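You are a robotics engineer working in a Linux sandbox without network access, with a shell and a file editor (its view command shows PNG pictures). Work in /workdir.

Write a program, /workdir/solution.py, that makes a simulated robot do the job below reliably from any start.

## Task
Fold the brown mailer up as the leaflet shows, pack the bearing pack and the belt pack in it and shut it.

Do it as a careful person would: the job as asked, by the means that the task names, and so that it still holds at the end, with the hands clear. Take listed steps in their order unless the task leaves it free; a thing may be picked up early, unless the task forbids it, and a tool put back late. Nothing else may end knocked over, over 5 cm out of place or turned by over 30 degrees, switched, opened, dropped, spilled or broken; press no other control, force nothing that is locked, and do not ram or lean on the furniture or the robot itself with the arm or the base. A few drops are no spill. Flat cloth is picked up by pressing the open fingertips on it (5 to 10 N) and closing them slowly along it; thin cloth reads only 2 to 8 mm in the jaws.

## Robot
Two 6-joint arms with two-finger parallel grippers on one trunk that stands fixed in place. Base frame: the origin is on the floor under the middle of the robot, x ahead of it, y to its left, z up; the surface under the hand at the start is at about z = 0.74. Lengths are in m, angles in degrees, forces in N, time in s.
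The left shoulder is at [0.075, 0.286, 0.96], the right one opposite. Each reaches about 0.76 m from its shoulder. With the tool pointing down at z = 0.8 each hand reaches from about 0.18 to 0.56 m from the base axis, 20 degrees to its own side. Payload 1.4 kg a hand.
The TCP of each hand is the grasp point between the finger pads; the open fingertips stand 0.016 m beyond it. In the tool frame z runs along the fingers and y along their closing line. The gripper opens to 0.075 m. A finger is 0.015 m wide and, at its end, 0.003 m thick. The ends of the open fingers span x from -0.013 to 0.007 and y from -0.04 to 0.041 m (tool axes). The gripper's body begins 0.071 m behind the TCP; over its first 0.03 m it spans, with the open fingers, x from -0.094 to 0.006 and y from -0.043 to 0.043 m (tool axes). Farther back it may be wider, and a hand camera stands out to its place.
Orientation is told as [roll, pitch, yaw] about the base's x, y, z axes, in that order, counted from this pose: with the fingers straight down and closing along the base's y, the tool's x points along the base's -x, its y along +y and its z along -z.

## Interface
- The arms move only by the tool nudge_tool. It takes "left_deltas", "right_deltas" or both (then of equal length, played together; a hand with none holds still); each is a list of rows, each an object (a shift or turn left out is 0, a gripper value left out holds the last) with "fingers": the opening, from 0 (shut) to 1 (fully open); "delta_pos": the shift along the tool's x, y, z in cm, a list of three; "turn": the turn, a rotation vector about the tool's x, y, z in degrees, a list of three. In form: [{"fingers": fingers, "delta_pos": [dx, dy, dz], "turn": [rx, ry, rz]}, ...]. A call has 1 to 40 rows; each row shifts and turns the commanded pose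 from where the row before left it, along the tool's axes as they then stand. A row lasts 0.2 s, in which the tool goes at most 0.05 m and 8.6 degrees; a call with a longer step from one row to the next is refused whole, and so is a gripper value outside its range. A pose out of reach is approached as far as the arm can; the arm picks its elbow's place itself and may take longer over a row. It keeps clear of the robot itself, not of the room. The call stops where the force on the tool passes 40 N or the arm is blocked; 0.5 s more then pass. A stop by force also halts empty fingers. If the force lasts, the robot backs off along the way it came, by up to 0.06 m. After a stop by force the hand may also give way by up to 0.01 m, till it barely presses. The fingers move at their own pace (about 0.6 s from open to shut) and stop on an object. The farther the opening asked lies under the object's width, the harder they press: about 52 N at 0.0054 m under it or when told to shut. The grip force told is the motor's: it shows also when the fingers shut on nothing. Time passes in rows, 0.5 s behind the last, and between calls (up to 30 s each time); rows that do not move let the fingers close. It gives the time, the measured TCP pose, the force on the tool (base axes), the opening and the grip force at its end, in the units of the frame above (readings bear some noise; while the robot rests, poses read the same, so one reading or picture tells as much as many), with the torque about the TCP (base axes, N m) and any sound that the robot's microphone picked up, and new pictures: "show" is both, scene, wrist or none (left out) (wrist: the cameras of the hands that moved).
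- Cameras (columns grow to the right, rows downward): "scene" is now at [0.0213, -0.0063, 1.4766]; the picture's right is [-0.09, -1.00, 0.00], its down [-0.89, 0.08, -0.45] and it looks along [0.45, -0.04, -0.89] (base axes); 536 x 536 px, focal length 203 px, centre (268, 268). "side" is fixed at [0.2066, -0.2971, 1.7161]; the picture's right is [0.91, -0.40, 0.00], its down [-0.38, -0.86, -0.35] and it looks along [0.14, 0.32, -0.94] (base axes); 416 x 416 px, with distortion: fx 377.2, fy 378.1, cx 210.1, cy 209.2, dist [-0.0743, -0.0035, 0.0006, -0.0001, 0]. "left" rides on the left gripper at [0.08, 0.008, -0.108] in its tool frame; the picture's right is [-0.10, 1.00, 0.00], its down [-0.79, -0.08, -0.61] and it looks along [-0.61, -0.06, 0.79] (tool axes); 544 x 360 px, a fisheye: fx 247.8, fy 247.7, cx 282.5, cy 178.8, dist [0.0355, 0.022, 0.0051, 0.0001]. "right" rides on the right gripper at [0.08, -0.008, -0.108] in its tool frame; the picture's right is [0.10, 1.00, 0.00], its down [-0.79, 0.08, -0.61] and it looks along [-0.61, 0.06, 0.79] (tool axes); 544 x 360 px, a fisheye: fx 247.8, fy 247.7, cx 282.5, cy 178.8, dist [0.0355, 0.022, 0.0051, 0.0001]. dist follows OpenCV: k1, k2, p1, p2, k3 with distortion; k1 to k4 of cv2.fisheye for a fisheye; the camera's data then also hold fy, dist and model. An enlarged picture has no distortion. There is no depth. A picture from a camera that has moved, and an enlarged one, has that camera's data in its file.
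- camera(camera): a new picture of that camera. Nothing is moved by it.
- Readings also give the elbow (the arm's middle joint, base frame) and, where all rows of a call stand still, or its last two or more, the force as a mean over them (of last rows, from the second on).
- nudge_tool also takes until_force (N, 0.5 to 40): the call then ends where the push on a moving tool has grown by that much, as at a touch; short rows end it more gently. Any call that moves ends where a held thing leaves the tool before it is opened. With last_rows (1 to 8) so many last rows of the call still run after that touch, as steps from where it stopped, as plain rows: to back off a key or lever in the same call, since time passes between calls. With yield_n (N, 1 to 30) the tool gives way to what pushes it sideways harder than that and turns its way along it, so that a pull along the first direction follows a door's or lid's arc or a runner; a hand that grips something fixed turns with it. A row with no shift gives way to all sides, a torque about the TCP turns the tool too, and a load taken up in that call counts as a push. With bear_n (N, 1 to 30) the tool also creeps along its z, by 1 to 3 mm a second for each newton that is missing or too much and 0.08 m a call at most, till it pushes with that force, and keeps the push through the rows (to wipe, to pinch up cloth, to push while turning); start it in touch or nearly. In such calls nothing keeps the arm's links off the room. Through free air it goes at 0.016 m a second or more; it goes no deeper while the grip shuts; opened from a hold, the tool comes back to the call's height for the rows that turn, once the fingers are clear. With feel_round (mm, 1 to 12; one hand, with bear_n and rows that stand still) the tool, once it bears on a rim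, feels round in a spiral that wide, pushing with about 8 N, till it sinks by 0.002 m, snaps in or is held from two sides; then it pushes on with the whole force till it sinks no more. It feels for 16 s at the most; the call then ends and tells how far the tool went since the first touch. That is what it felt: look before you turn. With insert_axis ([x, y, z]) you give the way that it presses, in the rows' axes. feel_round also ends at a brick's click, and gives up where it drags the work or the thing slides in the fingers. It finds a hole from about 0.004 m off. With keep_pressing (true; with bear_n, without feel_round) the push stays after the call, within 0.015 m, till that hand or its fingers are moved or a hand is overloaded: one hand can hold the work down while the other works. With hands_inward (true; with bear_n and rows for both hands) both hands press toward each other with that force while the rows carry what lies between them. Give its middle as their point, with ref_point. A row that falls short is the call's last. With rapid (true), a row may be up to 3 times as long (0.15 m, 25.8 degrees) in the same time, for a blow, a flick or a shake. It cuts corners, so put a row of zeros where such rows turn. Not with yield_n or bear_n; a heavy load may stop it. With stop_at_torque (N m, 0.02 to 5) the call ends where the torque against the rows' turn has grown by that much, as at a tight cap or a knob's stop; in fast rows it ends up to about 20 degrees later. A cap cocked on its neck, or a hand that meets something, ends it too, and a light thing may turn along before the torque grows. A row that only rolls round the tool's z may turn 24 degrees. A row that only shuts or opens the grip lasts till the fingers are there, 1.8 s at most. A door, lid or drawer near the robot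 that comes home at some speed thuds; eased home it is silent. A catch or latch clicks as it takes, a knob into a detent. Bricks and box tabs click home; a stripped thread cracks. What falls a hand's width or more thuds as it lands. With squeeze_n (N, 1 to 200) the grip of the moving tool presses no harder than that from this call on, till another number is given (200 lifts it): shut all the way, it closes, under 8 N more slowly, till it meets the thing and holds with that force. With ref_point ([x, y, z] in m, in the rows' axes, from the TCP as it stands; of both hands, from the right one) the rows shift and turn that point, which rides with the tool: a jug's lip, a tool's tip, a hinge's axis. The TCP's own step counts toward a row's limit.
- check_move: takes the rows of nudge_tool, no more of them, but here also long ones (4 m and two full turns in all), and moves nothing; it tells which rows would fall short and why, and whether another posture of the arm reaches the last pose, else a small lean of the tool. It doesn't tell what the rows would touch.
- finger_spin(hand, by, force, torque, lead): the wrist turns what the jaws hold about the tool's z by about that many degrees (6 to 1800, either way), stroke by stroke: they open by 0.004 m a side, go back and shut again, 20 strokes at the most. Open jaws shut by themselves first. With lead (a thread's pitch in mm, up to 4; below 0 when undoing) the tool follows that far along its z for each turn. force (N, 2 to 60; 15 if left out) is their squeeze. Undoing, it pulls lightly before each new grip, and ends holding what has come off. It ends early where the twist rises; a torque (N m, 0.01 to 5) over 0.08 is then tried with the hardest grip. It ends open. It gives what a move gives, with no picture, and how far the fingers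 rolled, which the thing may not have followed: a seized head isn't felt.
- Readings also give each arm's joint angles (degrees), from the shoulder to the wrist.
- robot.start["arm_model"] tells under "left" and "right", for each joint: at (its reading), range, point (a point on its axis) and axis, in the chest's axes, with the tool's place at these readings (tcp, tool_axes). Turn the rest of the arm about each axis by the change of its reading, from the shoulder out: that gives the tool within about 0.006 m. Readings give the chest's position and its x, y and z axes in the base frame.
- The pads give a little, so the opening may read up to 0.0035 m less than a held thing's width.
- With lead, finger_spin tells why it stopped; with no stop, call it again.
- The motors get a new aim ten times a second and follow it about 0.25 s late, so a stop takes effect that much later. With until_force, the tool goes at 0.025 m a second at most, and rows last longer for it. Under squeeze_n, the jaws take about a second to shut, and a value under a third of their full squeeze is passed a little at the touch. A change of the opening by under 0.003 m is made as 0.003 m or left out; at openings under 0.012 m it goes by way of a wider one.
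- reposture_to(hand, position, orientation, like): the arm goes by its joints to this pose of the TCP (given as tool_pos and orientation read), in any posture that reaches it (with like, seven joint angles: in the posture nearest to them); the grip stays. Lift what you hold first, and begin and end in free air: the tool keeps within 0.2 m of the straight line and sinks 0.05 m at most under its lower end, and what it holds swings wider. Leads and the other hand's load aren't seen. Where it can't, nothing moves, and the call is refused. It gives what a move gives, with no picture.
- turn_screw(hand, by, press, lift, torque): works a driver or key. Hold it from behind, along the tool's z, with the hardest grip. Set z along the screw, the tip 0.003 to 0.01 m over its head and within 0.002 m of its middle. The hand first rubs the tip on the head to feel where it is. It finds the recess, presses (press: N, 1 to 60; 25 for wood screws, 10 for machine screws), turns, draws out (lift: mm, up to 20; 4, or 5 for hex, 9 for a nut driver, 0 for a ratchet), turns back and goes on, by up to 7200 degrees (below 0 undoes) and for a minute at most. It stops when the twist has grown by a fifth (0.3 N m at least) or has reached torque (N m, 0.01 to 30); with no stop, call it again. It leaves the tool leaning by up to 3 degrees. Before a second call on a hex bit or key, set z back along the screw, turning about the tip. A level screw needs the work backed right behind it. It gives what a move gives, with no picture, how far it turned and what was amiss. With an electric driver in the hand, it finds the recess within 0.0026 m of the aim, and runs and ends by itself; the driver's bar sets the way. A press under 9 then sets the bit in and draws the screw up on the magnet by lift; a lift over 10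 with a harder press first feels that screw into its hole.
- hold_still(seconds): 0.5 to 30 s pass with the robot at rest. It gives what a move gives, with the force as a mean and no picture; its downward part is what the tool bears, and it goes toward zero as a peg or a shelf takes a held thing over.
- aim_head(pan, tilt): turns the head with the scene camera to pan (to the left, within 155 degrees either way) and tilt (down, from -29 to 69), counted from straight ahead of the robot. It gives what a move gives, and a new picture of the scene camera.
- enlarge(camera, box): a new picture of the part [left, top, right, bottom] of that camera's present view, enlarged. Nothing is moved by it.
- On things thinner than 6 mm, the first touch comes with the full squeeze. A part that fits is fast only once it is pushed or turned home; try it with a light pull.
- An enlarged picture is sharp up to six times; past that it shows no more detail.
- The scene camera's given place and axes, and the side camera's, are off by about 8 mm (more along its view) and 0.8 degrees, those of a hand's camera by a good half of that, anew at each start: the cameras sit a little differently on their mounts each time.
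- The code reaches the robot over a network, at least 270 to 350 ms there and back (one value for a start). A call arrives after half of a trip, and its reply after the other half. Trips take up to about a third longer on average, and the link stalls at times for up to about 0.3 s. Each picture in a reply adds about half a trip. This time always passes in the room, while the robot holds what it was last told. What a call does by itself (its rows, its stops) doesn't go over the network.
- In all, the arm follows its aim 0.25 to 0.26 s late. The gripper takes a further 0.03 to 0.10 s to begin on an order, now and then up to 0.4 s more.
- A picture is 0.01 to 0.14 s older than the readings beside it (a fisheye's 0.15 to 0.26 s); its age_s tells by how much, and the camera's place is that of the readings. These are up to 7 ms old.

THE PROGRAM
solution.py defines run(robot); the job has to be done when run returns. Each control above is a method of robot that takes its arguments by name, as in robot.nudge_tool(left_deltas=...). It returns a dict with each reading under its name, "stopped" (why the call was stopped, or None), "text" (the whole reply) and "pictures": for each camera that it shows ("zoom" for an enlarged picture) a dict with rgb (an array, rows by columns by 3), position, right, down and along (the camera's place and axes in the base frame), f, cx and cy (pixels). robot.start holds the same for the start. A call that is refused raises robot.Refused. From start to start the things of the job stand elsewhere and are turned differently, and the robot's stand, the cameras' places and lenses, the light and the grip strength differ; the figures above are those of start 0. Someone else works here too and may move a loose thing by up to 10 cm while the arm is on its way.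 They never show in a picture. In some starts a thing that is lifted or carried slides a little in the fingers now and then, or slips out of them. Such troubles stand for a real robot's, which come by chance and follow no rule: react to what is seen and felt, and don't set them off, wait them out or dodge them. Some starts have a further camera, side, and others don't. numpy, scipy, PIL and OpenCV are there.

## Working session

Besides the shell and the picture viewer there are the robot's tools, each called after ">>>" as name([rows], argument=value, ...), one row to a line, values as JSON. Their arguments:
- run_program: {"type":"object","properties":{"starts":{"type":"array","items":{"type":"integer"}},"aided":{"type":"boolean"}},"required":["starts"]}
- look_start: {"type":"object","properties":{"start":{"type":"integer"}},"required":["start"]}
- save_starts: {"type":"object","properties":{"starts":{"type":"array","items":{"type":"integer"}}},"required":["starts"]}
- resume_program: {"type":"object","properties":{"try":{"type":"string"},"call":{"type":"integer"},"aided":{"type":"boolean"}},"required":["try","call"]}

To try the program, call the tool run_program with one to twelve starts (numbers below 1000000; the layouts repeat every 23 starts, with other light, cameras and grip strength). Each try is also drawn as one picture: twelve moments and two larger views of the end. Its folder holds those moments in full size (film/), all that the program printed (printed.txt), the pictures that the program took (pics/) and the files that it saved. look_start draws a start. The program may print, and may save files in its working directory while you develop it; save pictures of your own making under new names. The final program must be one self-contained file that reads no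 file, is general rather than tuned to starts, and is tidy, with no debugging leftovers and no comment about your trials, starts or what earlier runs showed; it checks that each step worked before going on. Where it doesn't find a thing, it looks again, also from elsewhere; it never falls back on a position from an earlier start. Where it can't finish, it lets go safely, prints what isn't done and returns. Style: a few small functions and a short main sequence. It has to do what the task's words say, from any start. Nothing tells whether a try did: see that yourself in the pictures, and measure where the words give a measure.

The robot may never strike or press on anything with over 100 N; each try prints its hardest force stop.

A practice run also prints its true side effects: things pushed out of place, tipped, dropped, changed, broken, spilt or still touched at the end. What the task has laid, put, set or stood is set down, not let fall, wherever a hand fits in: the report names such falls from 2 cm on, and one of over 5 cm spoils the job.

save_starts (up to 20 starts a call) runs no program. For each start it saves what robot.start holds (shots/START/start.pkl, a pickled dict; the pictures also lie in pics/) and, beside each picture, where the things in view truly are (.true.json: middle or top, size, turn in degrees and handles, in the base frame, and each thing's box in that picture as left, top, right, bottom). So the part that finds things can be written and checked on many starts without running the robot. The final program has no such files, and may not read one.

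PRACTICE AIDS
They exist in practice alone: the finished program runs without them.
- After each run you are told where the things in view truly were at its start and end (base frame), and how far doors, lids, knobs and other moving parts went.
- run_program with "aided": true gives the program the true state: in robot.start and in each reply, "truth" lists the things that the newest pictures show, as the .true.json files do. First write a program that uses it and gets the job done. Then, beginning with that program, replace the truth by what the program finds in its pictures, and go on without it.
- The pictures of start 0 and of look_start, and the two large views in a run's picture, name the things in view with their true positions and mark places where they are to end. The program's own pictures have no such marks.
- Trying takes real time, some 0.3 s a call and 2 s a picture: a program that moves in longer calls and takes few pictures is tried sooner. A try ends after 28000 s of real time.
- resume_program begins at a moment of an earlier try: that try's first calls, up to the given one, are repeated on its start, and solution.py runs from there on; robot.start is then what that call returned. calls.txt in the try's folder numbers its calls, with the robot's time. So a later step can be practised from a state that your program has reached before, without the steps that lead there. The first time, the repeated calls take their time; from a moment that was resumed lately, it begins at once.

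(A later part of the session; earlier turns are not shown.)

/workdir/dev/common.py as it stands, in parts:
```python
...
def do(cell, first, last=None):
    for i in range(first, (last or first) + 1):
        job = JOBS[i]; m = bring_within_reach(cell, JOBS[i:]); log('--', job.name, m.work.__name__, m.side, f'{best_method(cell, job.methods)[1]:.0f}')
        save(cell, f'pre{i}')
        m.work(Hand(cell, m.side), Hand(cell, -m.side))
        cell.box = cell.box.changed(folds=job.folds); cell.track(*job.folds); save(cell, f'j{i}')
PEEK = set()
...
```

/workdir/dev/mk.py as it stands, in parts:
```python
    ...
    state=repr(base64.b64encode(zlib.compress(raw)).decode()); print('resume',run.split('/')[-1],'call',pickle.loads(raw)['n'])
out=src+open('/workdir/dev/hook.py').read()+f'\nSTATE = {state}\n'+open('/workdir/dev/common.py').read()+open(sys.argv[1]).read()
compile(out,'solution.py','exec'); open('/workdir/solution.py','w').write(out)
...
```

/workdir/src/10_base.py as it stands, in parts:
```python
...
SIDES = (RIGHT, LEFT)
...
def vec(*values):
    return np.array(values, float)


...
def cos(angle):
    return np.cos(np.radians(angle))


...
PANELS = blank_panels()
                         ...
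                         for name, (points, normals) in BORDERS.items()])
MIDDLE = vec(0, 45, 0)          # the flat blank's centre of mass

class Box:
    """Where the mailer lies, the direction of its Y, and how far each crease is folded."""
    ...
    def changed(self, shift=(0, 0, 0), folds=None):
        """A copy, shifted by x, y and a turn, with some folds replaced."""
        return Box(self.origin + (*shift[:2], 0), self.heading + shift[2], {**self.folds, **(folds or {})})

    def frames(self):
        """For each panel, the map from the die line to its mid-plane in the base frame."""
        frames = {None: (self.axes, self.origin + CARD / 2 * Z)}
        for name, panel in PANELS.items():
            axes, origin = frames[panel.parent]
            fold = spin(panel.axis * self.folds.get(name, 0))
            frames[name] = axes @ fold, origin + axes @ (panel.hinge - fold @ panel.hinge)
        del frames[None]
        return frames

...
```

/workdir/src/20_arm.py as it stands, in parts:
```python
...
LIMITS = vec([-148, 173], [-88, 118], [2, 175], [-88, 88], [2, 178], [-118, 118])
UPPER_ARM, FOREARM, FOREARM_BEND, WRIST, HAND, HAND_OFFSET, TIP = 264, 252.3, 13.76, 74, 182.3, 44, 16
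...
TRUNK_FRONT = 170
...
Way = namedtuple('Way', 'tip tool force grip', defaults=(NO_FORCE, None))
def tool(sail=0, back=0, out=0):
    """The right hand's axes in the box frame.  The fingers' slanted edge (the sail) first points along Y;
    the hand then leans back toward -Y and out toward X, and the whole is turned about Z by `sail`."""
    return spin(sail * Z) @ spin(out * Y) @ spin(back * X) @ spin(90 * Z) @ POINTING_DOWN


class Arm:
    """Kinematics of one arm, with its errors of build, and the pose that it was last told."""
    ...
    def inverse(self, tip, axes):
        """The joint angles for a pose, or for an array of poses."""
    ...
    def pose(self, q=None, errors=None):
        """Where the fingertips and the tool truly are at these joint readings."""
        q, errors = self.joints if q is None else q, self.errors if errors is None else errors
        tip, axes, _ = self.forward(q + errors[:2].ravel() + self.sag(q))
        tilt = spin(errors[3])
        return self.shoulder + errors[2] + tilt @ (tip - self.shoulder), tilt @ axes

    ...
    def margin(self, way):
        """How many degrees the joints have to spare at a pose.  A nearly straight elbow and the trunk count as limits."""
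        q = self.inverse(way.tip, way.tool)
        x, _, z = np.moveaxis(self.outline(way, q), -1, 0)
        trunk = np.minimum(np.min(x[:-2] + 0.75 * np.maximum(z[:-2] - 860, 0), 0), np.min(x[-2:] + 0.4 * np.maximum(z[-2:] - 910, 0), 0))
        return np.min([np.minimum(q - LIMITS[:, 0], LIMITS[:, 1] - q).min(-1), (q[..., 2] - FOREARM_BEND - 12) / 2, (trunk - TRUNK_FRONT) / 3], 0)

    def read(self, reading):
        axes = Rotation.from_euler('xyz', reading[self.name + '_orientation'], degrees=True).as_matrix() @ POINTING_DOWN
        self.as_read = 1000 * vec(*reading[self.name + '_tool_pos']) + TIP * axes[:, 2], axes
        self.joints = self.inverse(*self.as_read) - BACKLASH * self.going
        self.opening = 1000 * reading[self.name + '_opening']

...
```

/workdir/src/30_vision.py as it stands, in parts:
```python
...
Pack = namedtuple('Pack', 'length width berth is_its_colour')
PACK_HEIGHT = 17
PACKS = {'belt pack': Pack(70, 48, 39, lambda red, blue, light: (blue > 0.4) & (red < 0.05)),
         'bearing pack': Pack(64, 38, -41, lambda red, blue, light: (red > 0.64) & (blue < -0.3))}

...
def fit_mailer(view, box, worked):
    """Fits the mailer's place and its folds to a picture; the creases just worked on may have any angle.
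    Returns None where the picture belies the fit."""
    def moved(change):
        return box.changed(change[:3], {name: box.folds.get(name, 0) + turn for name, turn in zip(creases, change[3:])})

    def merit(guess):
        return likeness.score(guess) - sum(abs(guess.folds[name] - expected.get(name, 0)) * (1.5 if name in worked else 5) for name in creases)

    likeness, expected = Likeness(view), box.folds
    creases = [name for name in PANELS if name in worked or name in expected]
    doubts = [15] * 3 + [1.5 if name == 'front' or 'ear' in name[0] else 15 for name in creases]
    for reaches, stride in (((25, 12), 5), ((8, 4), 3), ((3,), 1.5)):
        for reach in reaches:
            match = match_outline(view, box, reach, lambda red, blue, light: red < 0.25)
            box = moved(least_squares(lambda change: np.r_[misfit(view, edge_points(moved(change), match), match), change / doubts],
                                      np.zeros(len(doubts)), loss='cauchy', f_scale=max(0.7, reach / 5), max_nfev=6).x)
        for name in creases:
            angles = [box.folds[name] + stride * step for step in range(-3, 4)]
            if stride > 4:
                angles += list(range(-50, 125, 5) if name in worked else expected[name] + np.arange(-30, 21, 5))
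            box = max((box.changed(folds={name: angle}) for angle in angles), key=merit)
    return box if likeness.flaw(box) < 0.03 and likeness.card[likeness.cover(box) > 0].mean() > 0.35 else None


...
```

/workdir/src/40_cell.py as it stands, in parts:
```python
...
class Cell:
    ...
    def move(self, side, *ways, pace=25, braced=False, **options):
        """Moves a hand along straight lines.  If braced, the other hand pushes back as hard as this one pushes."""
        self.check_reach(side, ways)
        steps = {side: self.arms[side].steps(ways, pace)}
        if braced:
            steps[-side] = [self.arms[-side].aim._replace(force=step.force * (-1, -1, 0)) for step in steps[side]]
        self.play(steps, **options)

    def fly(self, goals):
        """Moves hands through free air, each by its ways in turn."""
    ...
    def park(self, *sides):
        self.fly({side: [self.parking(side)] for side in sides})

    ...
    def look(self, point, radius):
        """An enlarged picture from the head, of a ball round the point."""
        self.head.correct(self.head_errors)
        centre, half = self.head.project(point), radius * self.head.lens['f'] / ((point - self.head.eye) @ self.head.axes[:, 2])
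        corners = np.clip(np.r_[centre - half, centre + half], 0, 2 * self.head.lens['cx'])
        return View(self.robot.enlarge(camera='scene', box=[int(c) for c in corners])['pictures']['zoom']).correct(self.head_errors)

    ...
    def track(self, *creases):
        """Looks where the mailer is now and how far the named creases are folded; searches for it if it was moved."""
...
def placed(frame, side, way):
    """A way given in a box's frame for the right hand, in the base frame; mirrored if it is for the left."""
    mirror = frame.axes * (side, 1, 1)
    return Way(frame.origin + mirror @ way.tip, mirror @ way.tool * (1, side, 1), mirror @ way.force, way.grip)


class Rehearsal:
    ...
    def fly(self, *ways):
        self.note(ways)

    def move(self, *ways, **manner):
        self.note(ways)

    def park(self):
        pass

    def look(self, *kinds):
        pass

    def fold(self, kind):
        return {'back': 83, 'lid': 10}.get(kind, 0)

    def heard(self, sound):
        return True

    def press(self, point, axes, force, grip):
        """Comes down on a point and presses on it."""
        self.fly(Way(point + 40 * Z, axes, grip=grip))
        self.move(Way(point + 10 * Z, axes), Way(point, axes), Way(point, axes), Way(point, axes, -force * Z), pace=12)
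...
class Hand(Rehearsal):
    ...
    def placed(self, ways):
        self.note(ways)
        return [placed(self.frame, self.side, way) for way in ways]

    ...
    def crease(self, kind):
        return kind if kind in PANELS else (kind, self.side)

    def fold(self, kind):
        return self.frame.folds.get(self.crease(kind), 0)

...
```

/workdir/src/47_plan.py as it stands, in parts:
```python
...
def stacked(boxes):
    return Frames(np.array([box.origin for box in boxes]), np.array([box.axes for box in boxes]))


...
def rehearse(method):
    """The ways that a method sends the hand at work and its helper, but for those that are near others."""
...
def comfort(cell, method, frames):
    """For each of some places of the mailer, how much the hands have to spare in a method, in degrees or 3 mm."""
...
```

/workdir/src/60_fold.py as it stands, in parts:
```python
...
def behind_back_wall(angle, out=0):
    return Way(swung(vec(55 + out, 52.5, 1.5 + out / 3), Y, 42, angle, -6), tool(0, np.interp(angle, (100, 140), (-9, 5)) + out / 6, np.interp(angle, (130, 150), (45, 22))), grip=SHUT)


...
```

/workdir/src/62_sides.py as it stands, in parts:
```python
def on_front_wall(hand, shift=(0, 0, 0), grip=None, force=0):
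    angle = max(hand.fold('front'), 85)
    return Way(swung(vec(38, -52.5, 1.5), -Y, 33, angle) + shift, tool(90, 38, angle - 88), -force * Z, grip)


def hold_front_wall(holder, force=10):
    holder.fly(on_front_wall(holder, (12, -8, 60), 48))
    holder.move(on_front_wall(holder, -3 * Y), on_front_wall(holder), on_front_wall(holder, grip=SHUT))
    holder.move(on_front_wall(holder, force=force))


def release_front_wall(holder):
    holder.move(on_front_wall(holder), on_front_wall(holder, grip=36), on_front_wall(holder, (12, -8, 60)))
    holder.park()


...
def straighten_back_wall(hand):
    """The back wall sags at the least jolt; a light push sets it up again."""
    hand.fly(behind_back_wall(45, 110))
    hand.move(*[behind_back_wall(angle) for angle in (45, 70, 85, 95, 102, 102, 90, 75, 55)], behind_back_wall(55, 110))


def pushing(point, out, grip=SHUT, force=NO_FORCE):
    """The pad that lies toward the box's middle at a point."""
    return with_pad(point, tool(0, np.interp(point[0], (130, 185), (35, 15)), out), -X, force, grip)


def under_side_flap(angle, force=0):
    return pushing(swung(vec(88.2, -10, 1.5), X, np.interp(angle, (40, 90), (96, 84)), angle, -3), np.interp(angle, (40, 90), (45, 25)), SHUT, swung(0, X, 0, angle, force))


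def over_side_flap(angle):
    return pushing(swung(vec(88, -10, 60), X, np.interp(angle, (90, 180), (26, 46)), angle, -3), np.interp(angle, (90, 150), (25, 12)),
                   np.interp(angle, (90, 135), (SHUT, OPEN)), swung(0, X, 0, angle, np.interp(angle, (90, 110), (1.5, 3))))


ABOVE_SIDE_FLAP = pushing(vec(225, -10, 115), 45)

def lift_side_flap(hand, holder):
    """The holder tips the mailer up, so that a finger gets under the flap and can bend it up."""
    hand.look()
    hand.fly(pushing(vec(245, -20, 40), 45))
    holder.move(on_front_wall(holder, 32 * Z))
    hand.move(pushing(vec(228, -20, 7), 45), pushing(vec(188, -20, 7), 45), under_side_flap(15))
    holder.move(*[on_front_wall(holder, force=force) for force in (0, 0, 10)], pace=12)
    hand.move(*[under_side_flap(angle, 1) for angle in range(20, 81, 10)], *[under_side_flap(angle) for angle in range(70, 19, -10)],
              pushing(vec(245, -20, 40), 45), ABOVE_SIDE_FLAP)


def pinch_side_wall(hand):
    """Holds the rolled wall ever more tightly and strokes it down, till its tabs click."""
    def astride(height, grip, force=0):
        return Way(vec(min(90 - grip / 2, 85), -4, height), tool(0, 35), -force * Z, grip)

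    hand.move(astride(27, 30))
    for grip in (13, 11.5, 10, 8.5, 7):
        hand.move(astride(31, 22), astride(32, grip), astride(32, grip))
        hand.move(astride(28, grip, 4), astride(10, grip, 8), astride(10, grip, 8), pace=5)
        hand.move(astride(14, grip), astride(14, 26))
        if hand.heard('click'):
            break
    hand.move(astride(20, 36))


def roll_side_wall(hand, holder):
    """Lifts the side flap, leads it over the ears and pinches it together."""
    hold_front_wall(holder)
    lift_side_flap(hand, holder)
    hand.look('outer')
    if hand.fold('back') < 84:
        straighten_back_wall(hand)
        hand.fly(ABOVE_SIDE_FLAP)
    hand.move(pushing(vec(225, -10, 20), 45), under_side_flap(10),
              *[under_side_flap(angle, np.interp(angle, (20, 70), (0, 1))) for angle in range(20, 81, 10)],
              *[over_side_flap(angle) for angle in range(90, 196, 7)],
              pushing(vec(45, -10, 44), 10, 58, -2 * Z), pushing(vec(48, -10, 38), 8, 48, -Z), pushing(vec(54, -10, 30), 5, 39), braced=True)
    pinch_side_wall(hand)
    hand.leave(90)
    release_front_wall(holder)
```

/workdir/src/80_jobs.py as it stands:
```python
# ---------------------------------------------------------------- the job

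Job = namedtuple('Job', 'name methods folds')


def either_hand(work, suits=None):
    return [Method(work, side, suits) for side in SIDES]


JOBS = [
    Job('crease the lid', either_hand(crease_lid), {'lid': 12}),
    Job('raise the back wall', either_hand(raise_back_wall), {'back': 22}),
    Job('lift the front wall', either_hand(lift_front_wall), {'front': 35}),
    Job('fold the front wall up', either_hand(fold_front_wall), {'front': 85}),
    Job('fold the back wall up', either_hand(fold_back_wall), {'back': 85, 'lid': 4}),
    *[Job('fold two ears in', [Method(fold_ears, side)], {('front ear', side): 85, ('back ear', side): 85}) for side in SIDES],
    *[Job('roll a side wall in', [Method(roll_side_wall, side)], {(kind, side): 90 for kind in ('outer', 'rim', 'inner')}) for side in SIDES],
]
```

```bash
cd /workdir; python3 - <<'EOF'
def sub(p,a,b,n=1):
    s=open(p).read(); assert a in s,(p,a); open(p,'w').write(s.replace(a,b))
sub('src/20_arm.py','''        return np.min([np.minimum(q - LIMITS[:, 0], LIMITS[:, 1] - q).min(-1), (q[..., 2] - FOREARM_BEND - 12) / 2, (trunk - TRUNK_FRONT) / 3], 0)''',
'''        stretch = (UPPER_ARM + FOREARM) * (cos(6) - cos((q[..., 2] - FOREARM_BEND) / 2))
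        return np.min([np.minimum(q - LIMITS[:, 0], LIMITS[:, 1] - q).min(-1), stretch / 3, (trunk - TRUNK_FRONT) / 3], 0)''')
sub('src/20_arm.py','"""How many degrees the joints have to spare at a pose.  A nearly straight elbow and the trunk count as limits."""','"""What the arm has to spare at a pose: degrees to a joint\'s limit, or steps of 3 mm to its full stretch or the trunk."""')
sub('src/30_vision.py',"Pack(70, 48, 39,","Pack(70, 48, 27,"); sub('src/30_vision.py',"Pack(64, 38, -41,","Pack(64, 38, -30,")
sub('src/30_vision.py',"creases = [name for name in PANELS if name in worked or name in expected]","creases = [name for name in PANELS if (name in worked or name in expected) and not box.is_latched(name)]")
sub('src/10_base.py','''    def frames(self):''','''    def is_latched(self, name):
        """Whether a panel is part of a side wall whose tabs are in their slots."""
        return name[0] in LATCHED and self.folds.get(('inner', name[1])) == LATCHED['inner']

    def frames(self):''')
sub('src/10_base.py',"MIDDLE = vec(0, 45, 0) ","LATCHED = {'front ear': 90, 'back ear': 90, 'outer': 90, 'rim': 81, 'inner': 99}\nMIDDLE = vec(0, 45, 0) ")
sub('src/40_cell.py','''    def heard(self, sound):
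        return True
''','''    def heard(self, sound):
        return True

    def assume(self, folds):
        pass
''')
sub('src/40_cell.py','''    def heard(self, sound):
        """Whether''','''    def assume(self, folds):
        """Notes how some creases on this hand's side must stand now."""
        self.cell.box = self.cell.box.changed(folds={self.crease(kind): angle for kind, angle in folds.items()})

    def heard(self, sound):
        """Whether''')
p='src/62_sides.py'; s=open(p).read()
a=s.index('def lift_side_flap')
s=s[:a]+'''def lift_side_flap(hand, holder):
    """The holder lifts the mailer, so that a finger gets under the flap and can bend it up."""
    hold_front_wall(holder, 0)
    hand.look()
    hand.fly(pushing(vec(245, -20, 40), 45))
    holder.move(on_front_wall(holder, 32 * Z))
    hand.move(pushing(vec(228, -20, 7), 45), pushing(vec(188, -20, 7), 45), under_side_flap(15))
    holder.move(*[on_front_wall(holder, force=force) for force in (0, 0, 10)], pace=12)
    hand.move(*[under_side_flap(angle, 1) for angle in range(20, 81, 10)], *[under_side_flap(angle) for angle in range(70, 19, -10)],
              pushing(vec(245, -20, 40), 45), ABOVE_SIDE_FLAP)
    hand.park()
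    release_front_wall(holder)


def pinch_side_wall(hand):
    """Holds the rolled wall ever more tightly and strokes it down, till its tabs click."""
    def astride(height, grip, force=0):
        return Way(vec(min(90 - grip / 2, 85), -4, height), tool(0, 35), -force * Z, grip)

    hand.move(astride(27, 30))
    for grip in (13, 11.5, 10, 8.5, 7):
        hand.move(astride(31, 22), astride(32, grip), astride(32, grip))
        hand.move(astride(28, grip, 4), astride(10, grip, 8), astride(10, grip, 8), pace=5)
        hand.move(astride(14, grip), astride(14, 26))
        if hand.heard('click'):
            hand.assume(LATCHED)
            break
    hand.move(astride(20, 36), astride(105, 36))


def roll_side_wall(hand, holder):
    """Leads the side flap up and over the ears, and pinches it together."""
    hold_front_wall(holder)
    hand.look()
    if hand.fold('back') < 84:
        straighten_back_wall(hand)
    hand.fly(ABOVE_SIDE_FLAP)
    hand.move(pushing(vec(225, -10, 20), 45), under_side_flap(10),
              *[under_side_flap(angle, np.interp(angle, (20, 70), (0, 1))) for angle in range(20, 81, 10)],
              *[over_side_flap(angle) for angle in range(90, 196, 7)],
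              pushing(vec(45, -10, 44), 10, 58, -2 * Z), pushing(vec(48, -10, 38), 8, 48, -Z), pushing(vec(54, -10, 30), 5, 39), braced=True)
    pinch_side_wall(hand)
    hand.park()
    release_front_wall(holder)


'''
s=s.replace("behind_back_wall(45, 110))\n    hand.move(*[behind_back_wall(angle) for angle in (45, 70, 85, 95, 102, 102, 90, 75, 55)], behind_back_wall(55, 110))","behind_back_wall(50, 110))\n    hand.move(*[behind_back_wall(angle) for angle in (50, 70, 85, 95, 102, 102, 90, 75, 60)], behind_back_wall(60, 110))")
open(p,'w').write(s)
sub('src/80_jobs.py',"""    *[Job('roll a side wall in', [Method(roll_side_wall, side)], {(kind, side): 90 for kind in ('outer', 'rim', 'inner')}) for side in SIDES],
""","""    *[job for side in SIDES for job in (
        Job('lift a side flap', [Method(lift_side_flap, side)], {('outer', side): 30}),
        Job('roll a side wall in', [Method(roll_side_wall, side)], {('outer', side): 50, ('rim', side): 50, ('inner', side): 60}))],
    Job('fold the tuck flap', either_hand(fold_tuck), {'tuck': 85}),
    *[Job('fold a wing', [Method(fold_wing, side)], {('wing', side): 92}) for side in SIDES],
    Job('shut the lid', either_hand(shut_lid), {'lid': 90}),
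""")
sub('dev/common.py',"cell.box = cell.box.changed(folds=job.folds); cell.track(*job.folds)","cell.box = cell.box.changed(folds={k: v for k, v in job.folds.items() if not cell.box.is_latched(k)}); cell.track(*job.folds)")
EOF
cat > dev/win.py <<'EOF'
"""python3 dev/win.py job... : comfort against x (heading 0, y=50)"""
exec(open('/tmp/ld.py').read())
class T:
    def room(s,p,h=0): return np.full(np.shape(p),500.)
    def from_end(s,p): return np.imag(p)+450
import types
cell=types.SimpleNamespace(table=T(),arms={s:Arm(s) for s in SIDES},box=Box((0,0,740),0))
for a in cell.arms.values(): a.opening=0
xs=np.arange(320,481,20); print(' '*28,xs)
for i in sys.argv[1:]:
    for m in JOBS[int(i)].methods[:1]:
        print(f'{i} {m.work.__name__:18s} {m.side:2d} n={len(rehearse(m)):2d}',comfort(cell,m,stacked([Box((x,50,740),0) for x in xs])).round().astype(int))
        for x in (340,440):
            b=Box((x,50,740),0); s,w=min(rehearse(m),key=lambda sw:cell.arms[sw[0]].margin(placed(b,*sw))); print('     ',x,'hand' if s==m.side else 'holder',w.tip.round(),cell.arms[s].inverse(*placed(b,s,w)[:2]).round())
EOF
python3 dev/win.py 5 7 8 11 12 14
```

```text
                             [320 340 360 380 400 420 440 460 480]
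5 fold_ears           1 n=20 [-6  1  8 14 15  8  2 -1 -1]
      340 hand [ 103. -103.   19.] [ 54.  12. 158. -27.  80. -38.]
      440 hand [ 97. 106.  14.] [13. 81. 34. 52. 46. 18.]
7 lift_side_flap      1 n= 9 [-4  3  9 16 19 19 19 19 19]
      340 hand [136. -10.  79.] [ 27.   5. 156. -27.  78.  43.]
      440 hand [136. -10.  79.] [ 19.  21. 133. -19.  72.  38.]
8 roll_side_wall      1 n=14 [-5  2  8 12  6 -1 -1 -1 -1]
      340 hand [ 79. -10.  54.] [ 49.  17. 134.  -3. 109.  48.]
      440 hand [55. 84. 30.] [18. 89. 14. 72. 45. 16.]
11 fold_tuck           1 n= 7 [20 20 20 18 15 13  9  5 -1]
      340 holder [190.  56. 119.] [-20.  49.  99.  67.  31.  48.]
      440 holder [190.  56. 119.] [-16.  65.  64.  79.  29.  55.]
12 fold_wing           1 n= 7 [-12 -10  -9  -7  -6  -5  -4  -2  -1]
      340 hand [ 50.  56. 119.] [ 19.  37. 126. -20.  32. 128.]
      440 hand [ 50.  56. 119.] [ 15.  50.  95.   3.  30. 122.]
14 shut_lid            1 n=10 [-12 -12  -5   1  -3  -2  -6  -6  -5]
      340 hand [ 34. -91.  86.] [ 74.  14. 133.   1. 115. -29.]
      440 hand [ 70.  46. 193.] [ 31.  64.  14.  94.  71. -57.]
```

```bash
cd /workdir && wc -l src/*.py && cat dev/x.py && cat dev/common.py
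```

```text
  177 src/10_base.py
  158 src/20_arm.py
  241 src/30_vision.py
  210 src/40_cell.py
  127 src/45_table.py
  105 src/47_plan.py
   58 src/50_setup.py
  104 src/60_fold.py
  110 src/62_sides.py
   72 src/65_lid.py
   94 src/70_packs.py
   25 src/80_jobs.py
 1481 total
_pinch = pinch_side_wall
def pinch_side_wall(hand):
    if isinstance(hand, Hand): save(hand.cell, f'rolled{hand.side}')
    _pinch(hand)
    if isinstance(hand, Hand) and not hand.heard('click'): raise Failed('no click')
_lift = lift_side_flap
def lift_side_flap(hand, holder):
    _lift(hand, holder)
    if isinstance(hand, Hand): save(hand.cell, f'lifted{hand.side}')
def run(robot):
    global VERBOSE, PEEK_AT; VERBOSE = False; PEEK_AT = ((0, 0, 40), 170)
    cell = begin(robot); do(cell, 5, 6)
    PEEK.add('pinch_side_wall'); SPLIT['roll_side_wall'] = 5
    do(cell, 7, 8)
def J(cell, s):
    a = cell.arms[s]; p, ax = a.command
    log('     q-aim', a.joints - a.solve(a.aim), 'told-q', a.inverse(p + TIP * ax[:, 2], ax) - a.joints, 'lag', a.going * a.lag(a.joints))
_best_place = best_place
def best_place(cell, jobs):
    goal, count = _best_place(cell, jobs); log('  goal', goal.origin, f'{wrap(goal.heading):.0f}', count); return goal, count
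_drag = drag
def drag(cell, side, path):
    global VERBOSE
    v, VERBOSE = VERBOSE, False; log('  drag', side, np.round(path[0]), np.round(path[-1])); _drag(cell, side, path); VERBOSE = v
def do(cell, first, last=None):
    for i in range(first, (last or first) + 1):
        job = JOBS[i]; m = bring_within_reach(cell, JOBS[i:]); log('--', job.name, m.work.__name__, m.side, f'{best_method(cell, job.methods)[1]:.0f}')
        save(cell, f'pre{i}')
        m.work(Hand(cell, m.side), Hand(cell, -m.side))
        cell.box = cell.box.changed(folds={k: v for k, v in job.folds.items() if not cell.box.is_latched(k)}); cell.track(*job.folds); save(cell, f'j{i}')
PEEK = set()
_hmove = Hand.move
def hmove(self, *ways, **kw):
    import sys
    name = sys._getframe(1).f_code.co_name; n = SPLIT.get(name, 99)
    for i in range(0, len(ways), n):
        _hmove(self, *ways[i:i + n], **kw)
        if name in PEEK or name in SPLIT: shot(self.cell, *PEEK_AT)
SPLIT = {}
Hand.move = hmove
PEEK_AT = ((0, 20, 40), 230)
```

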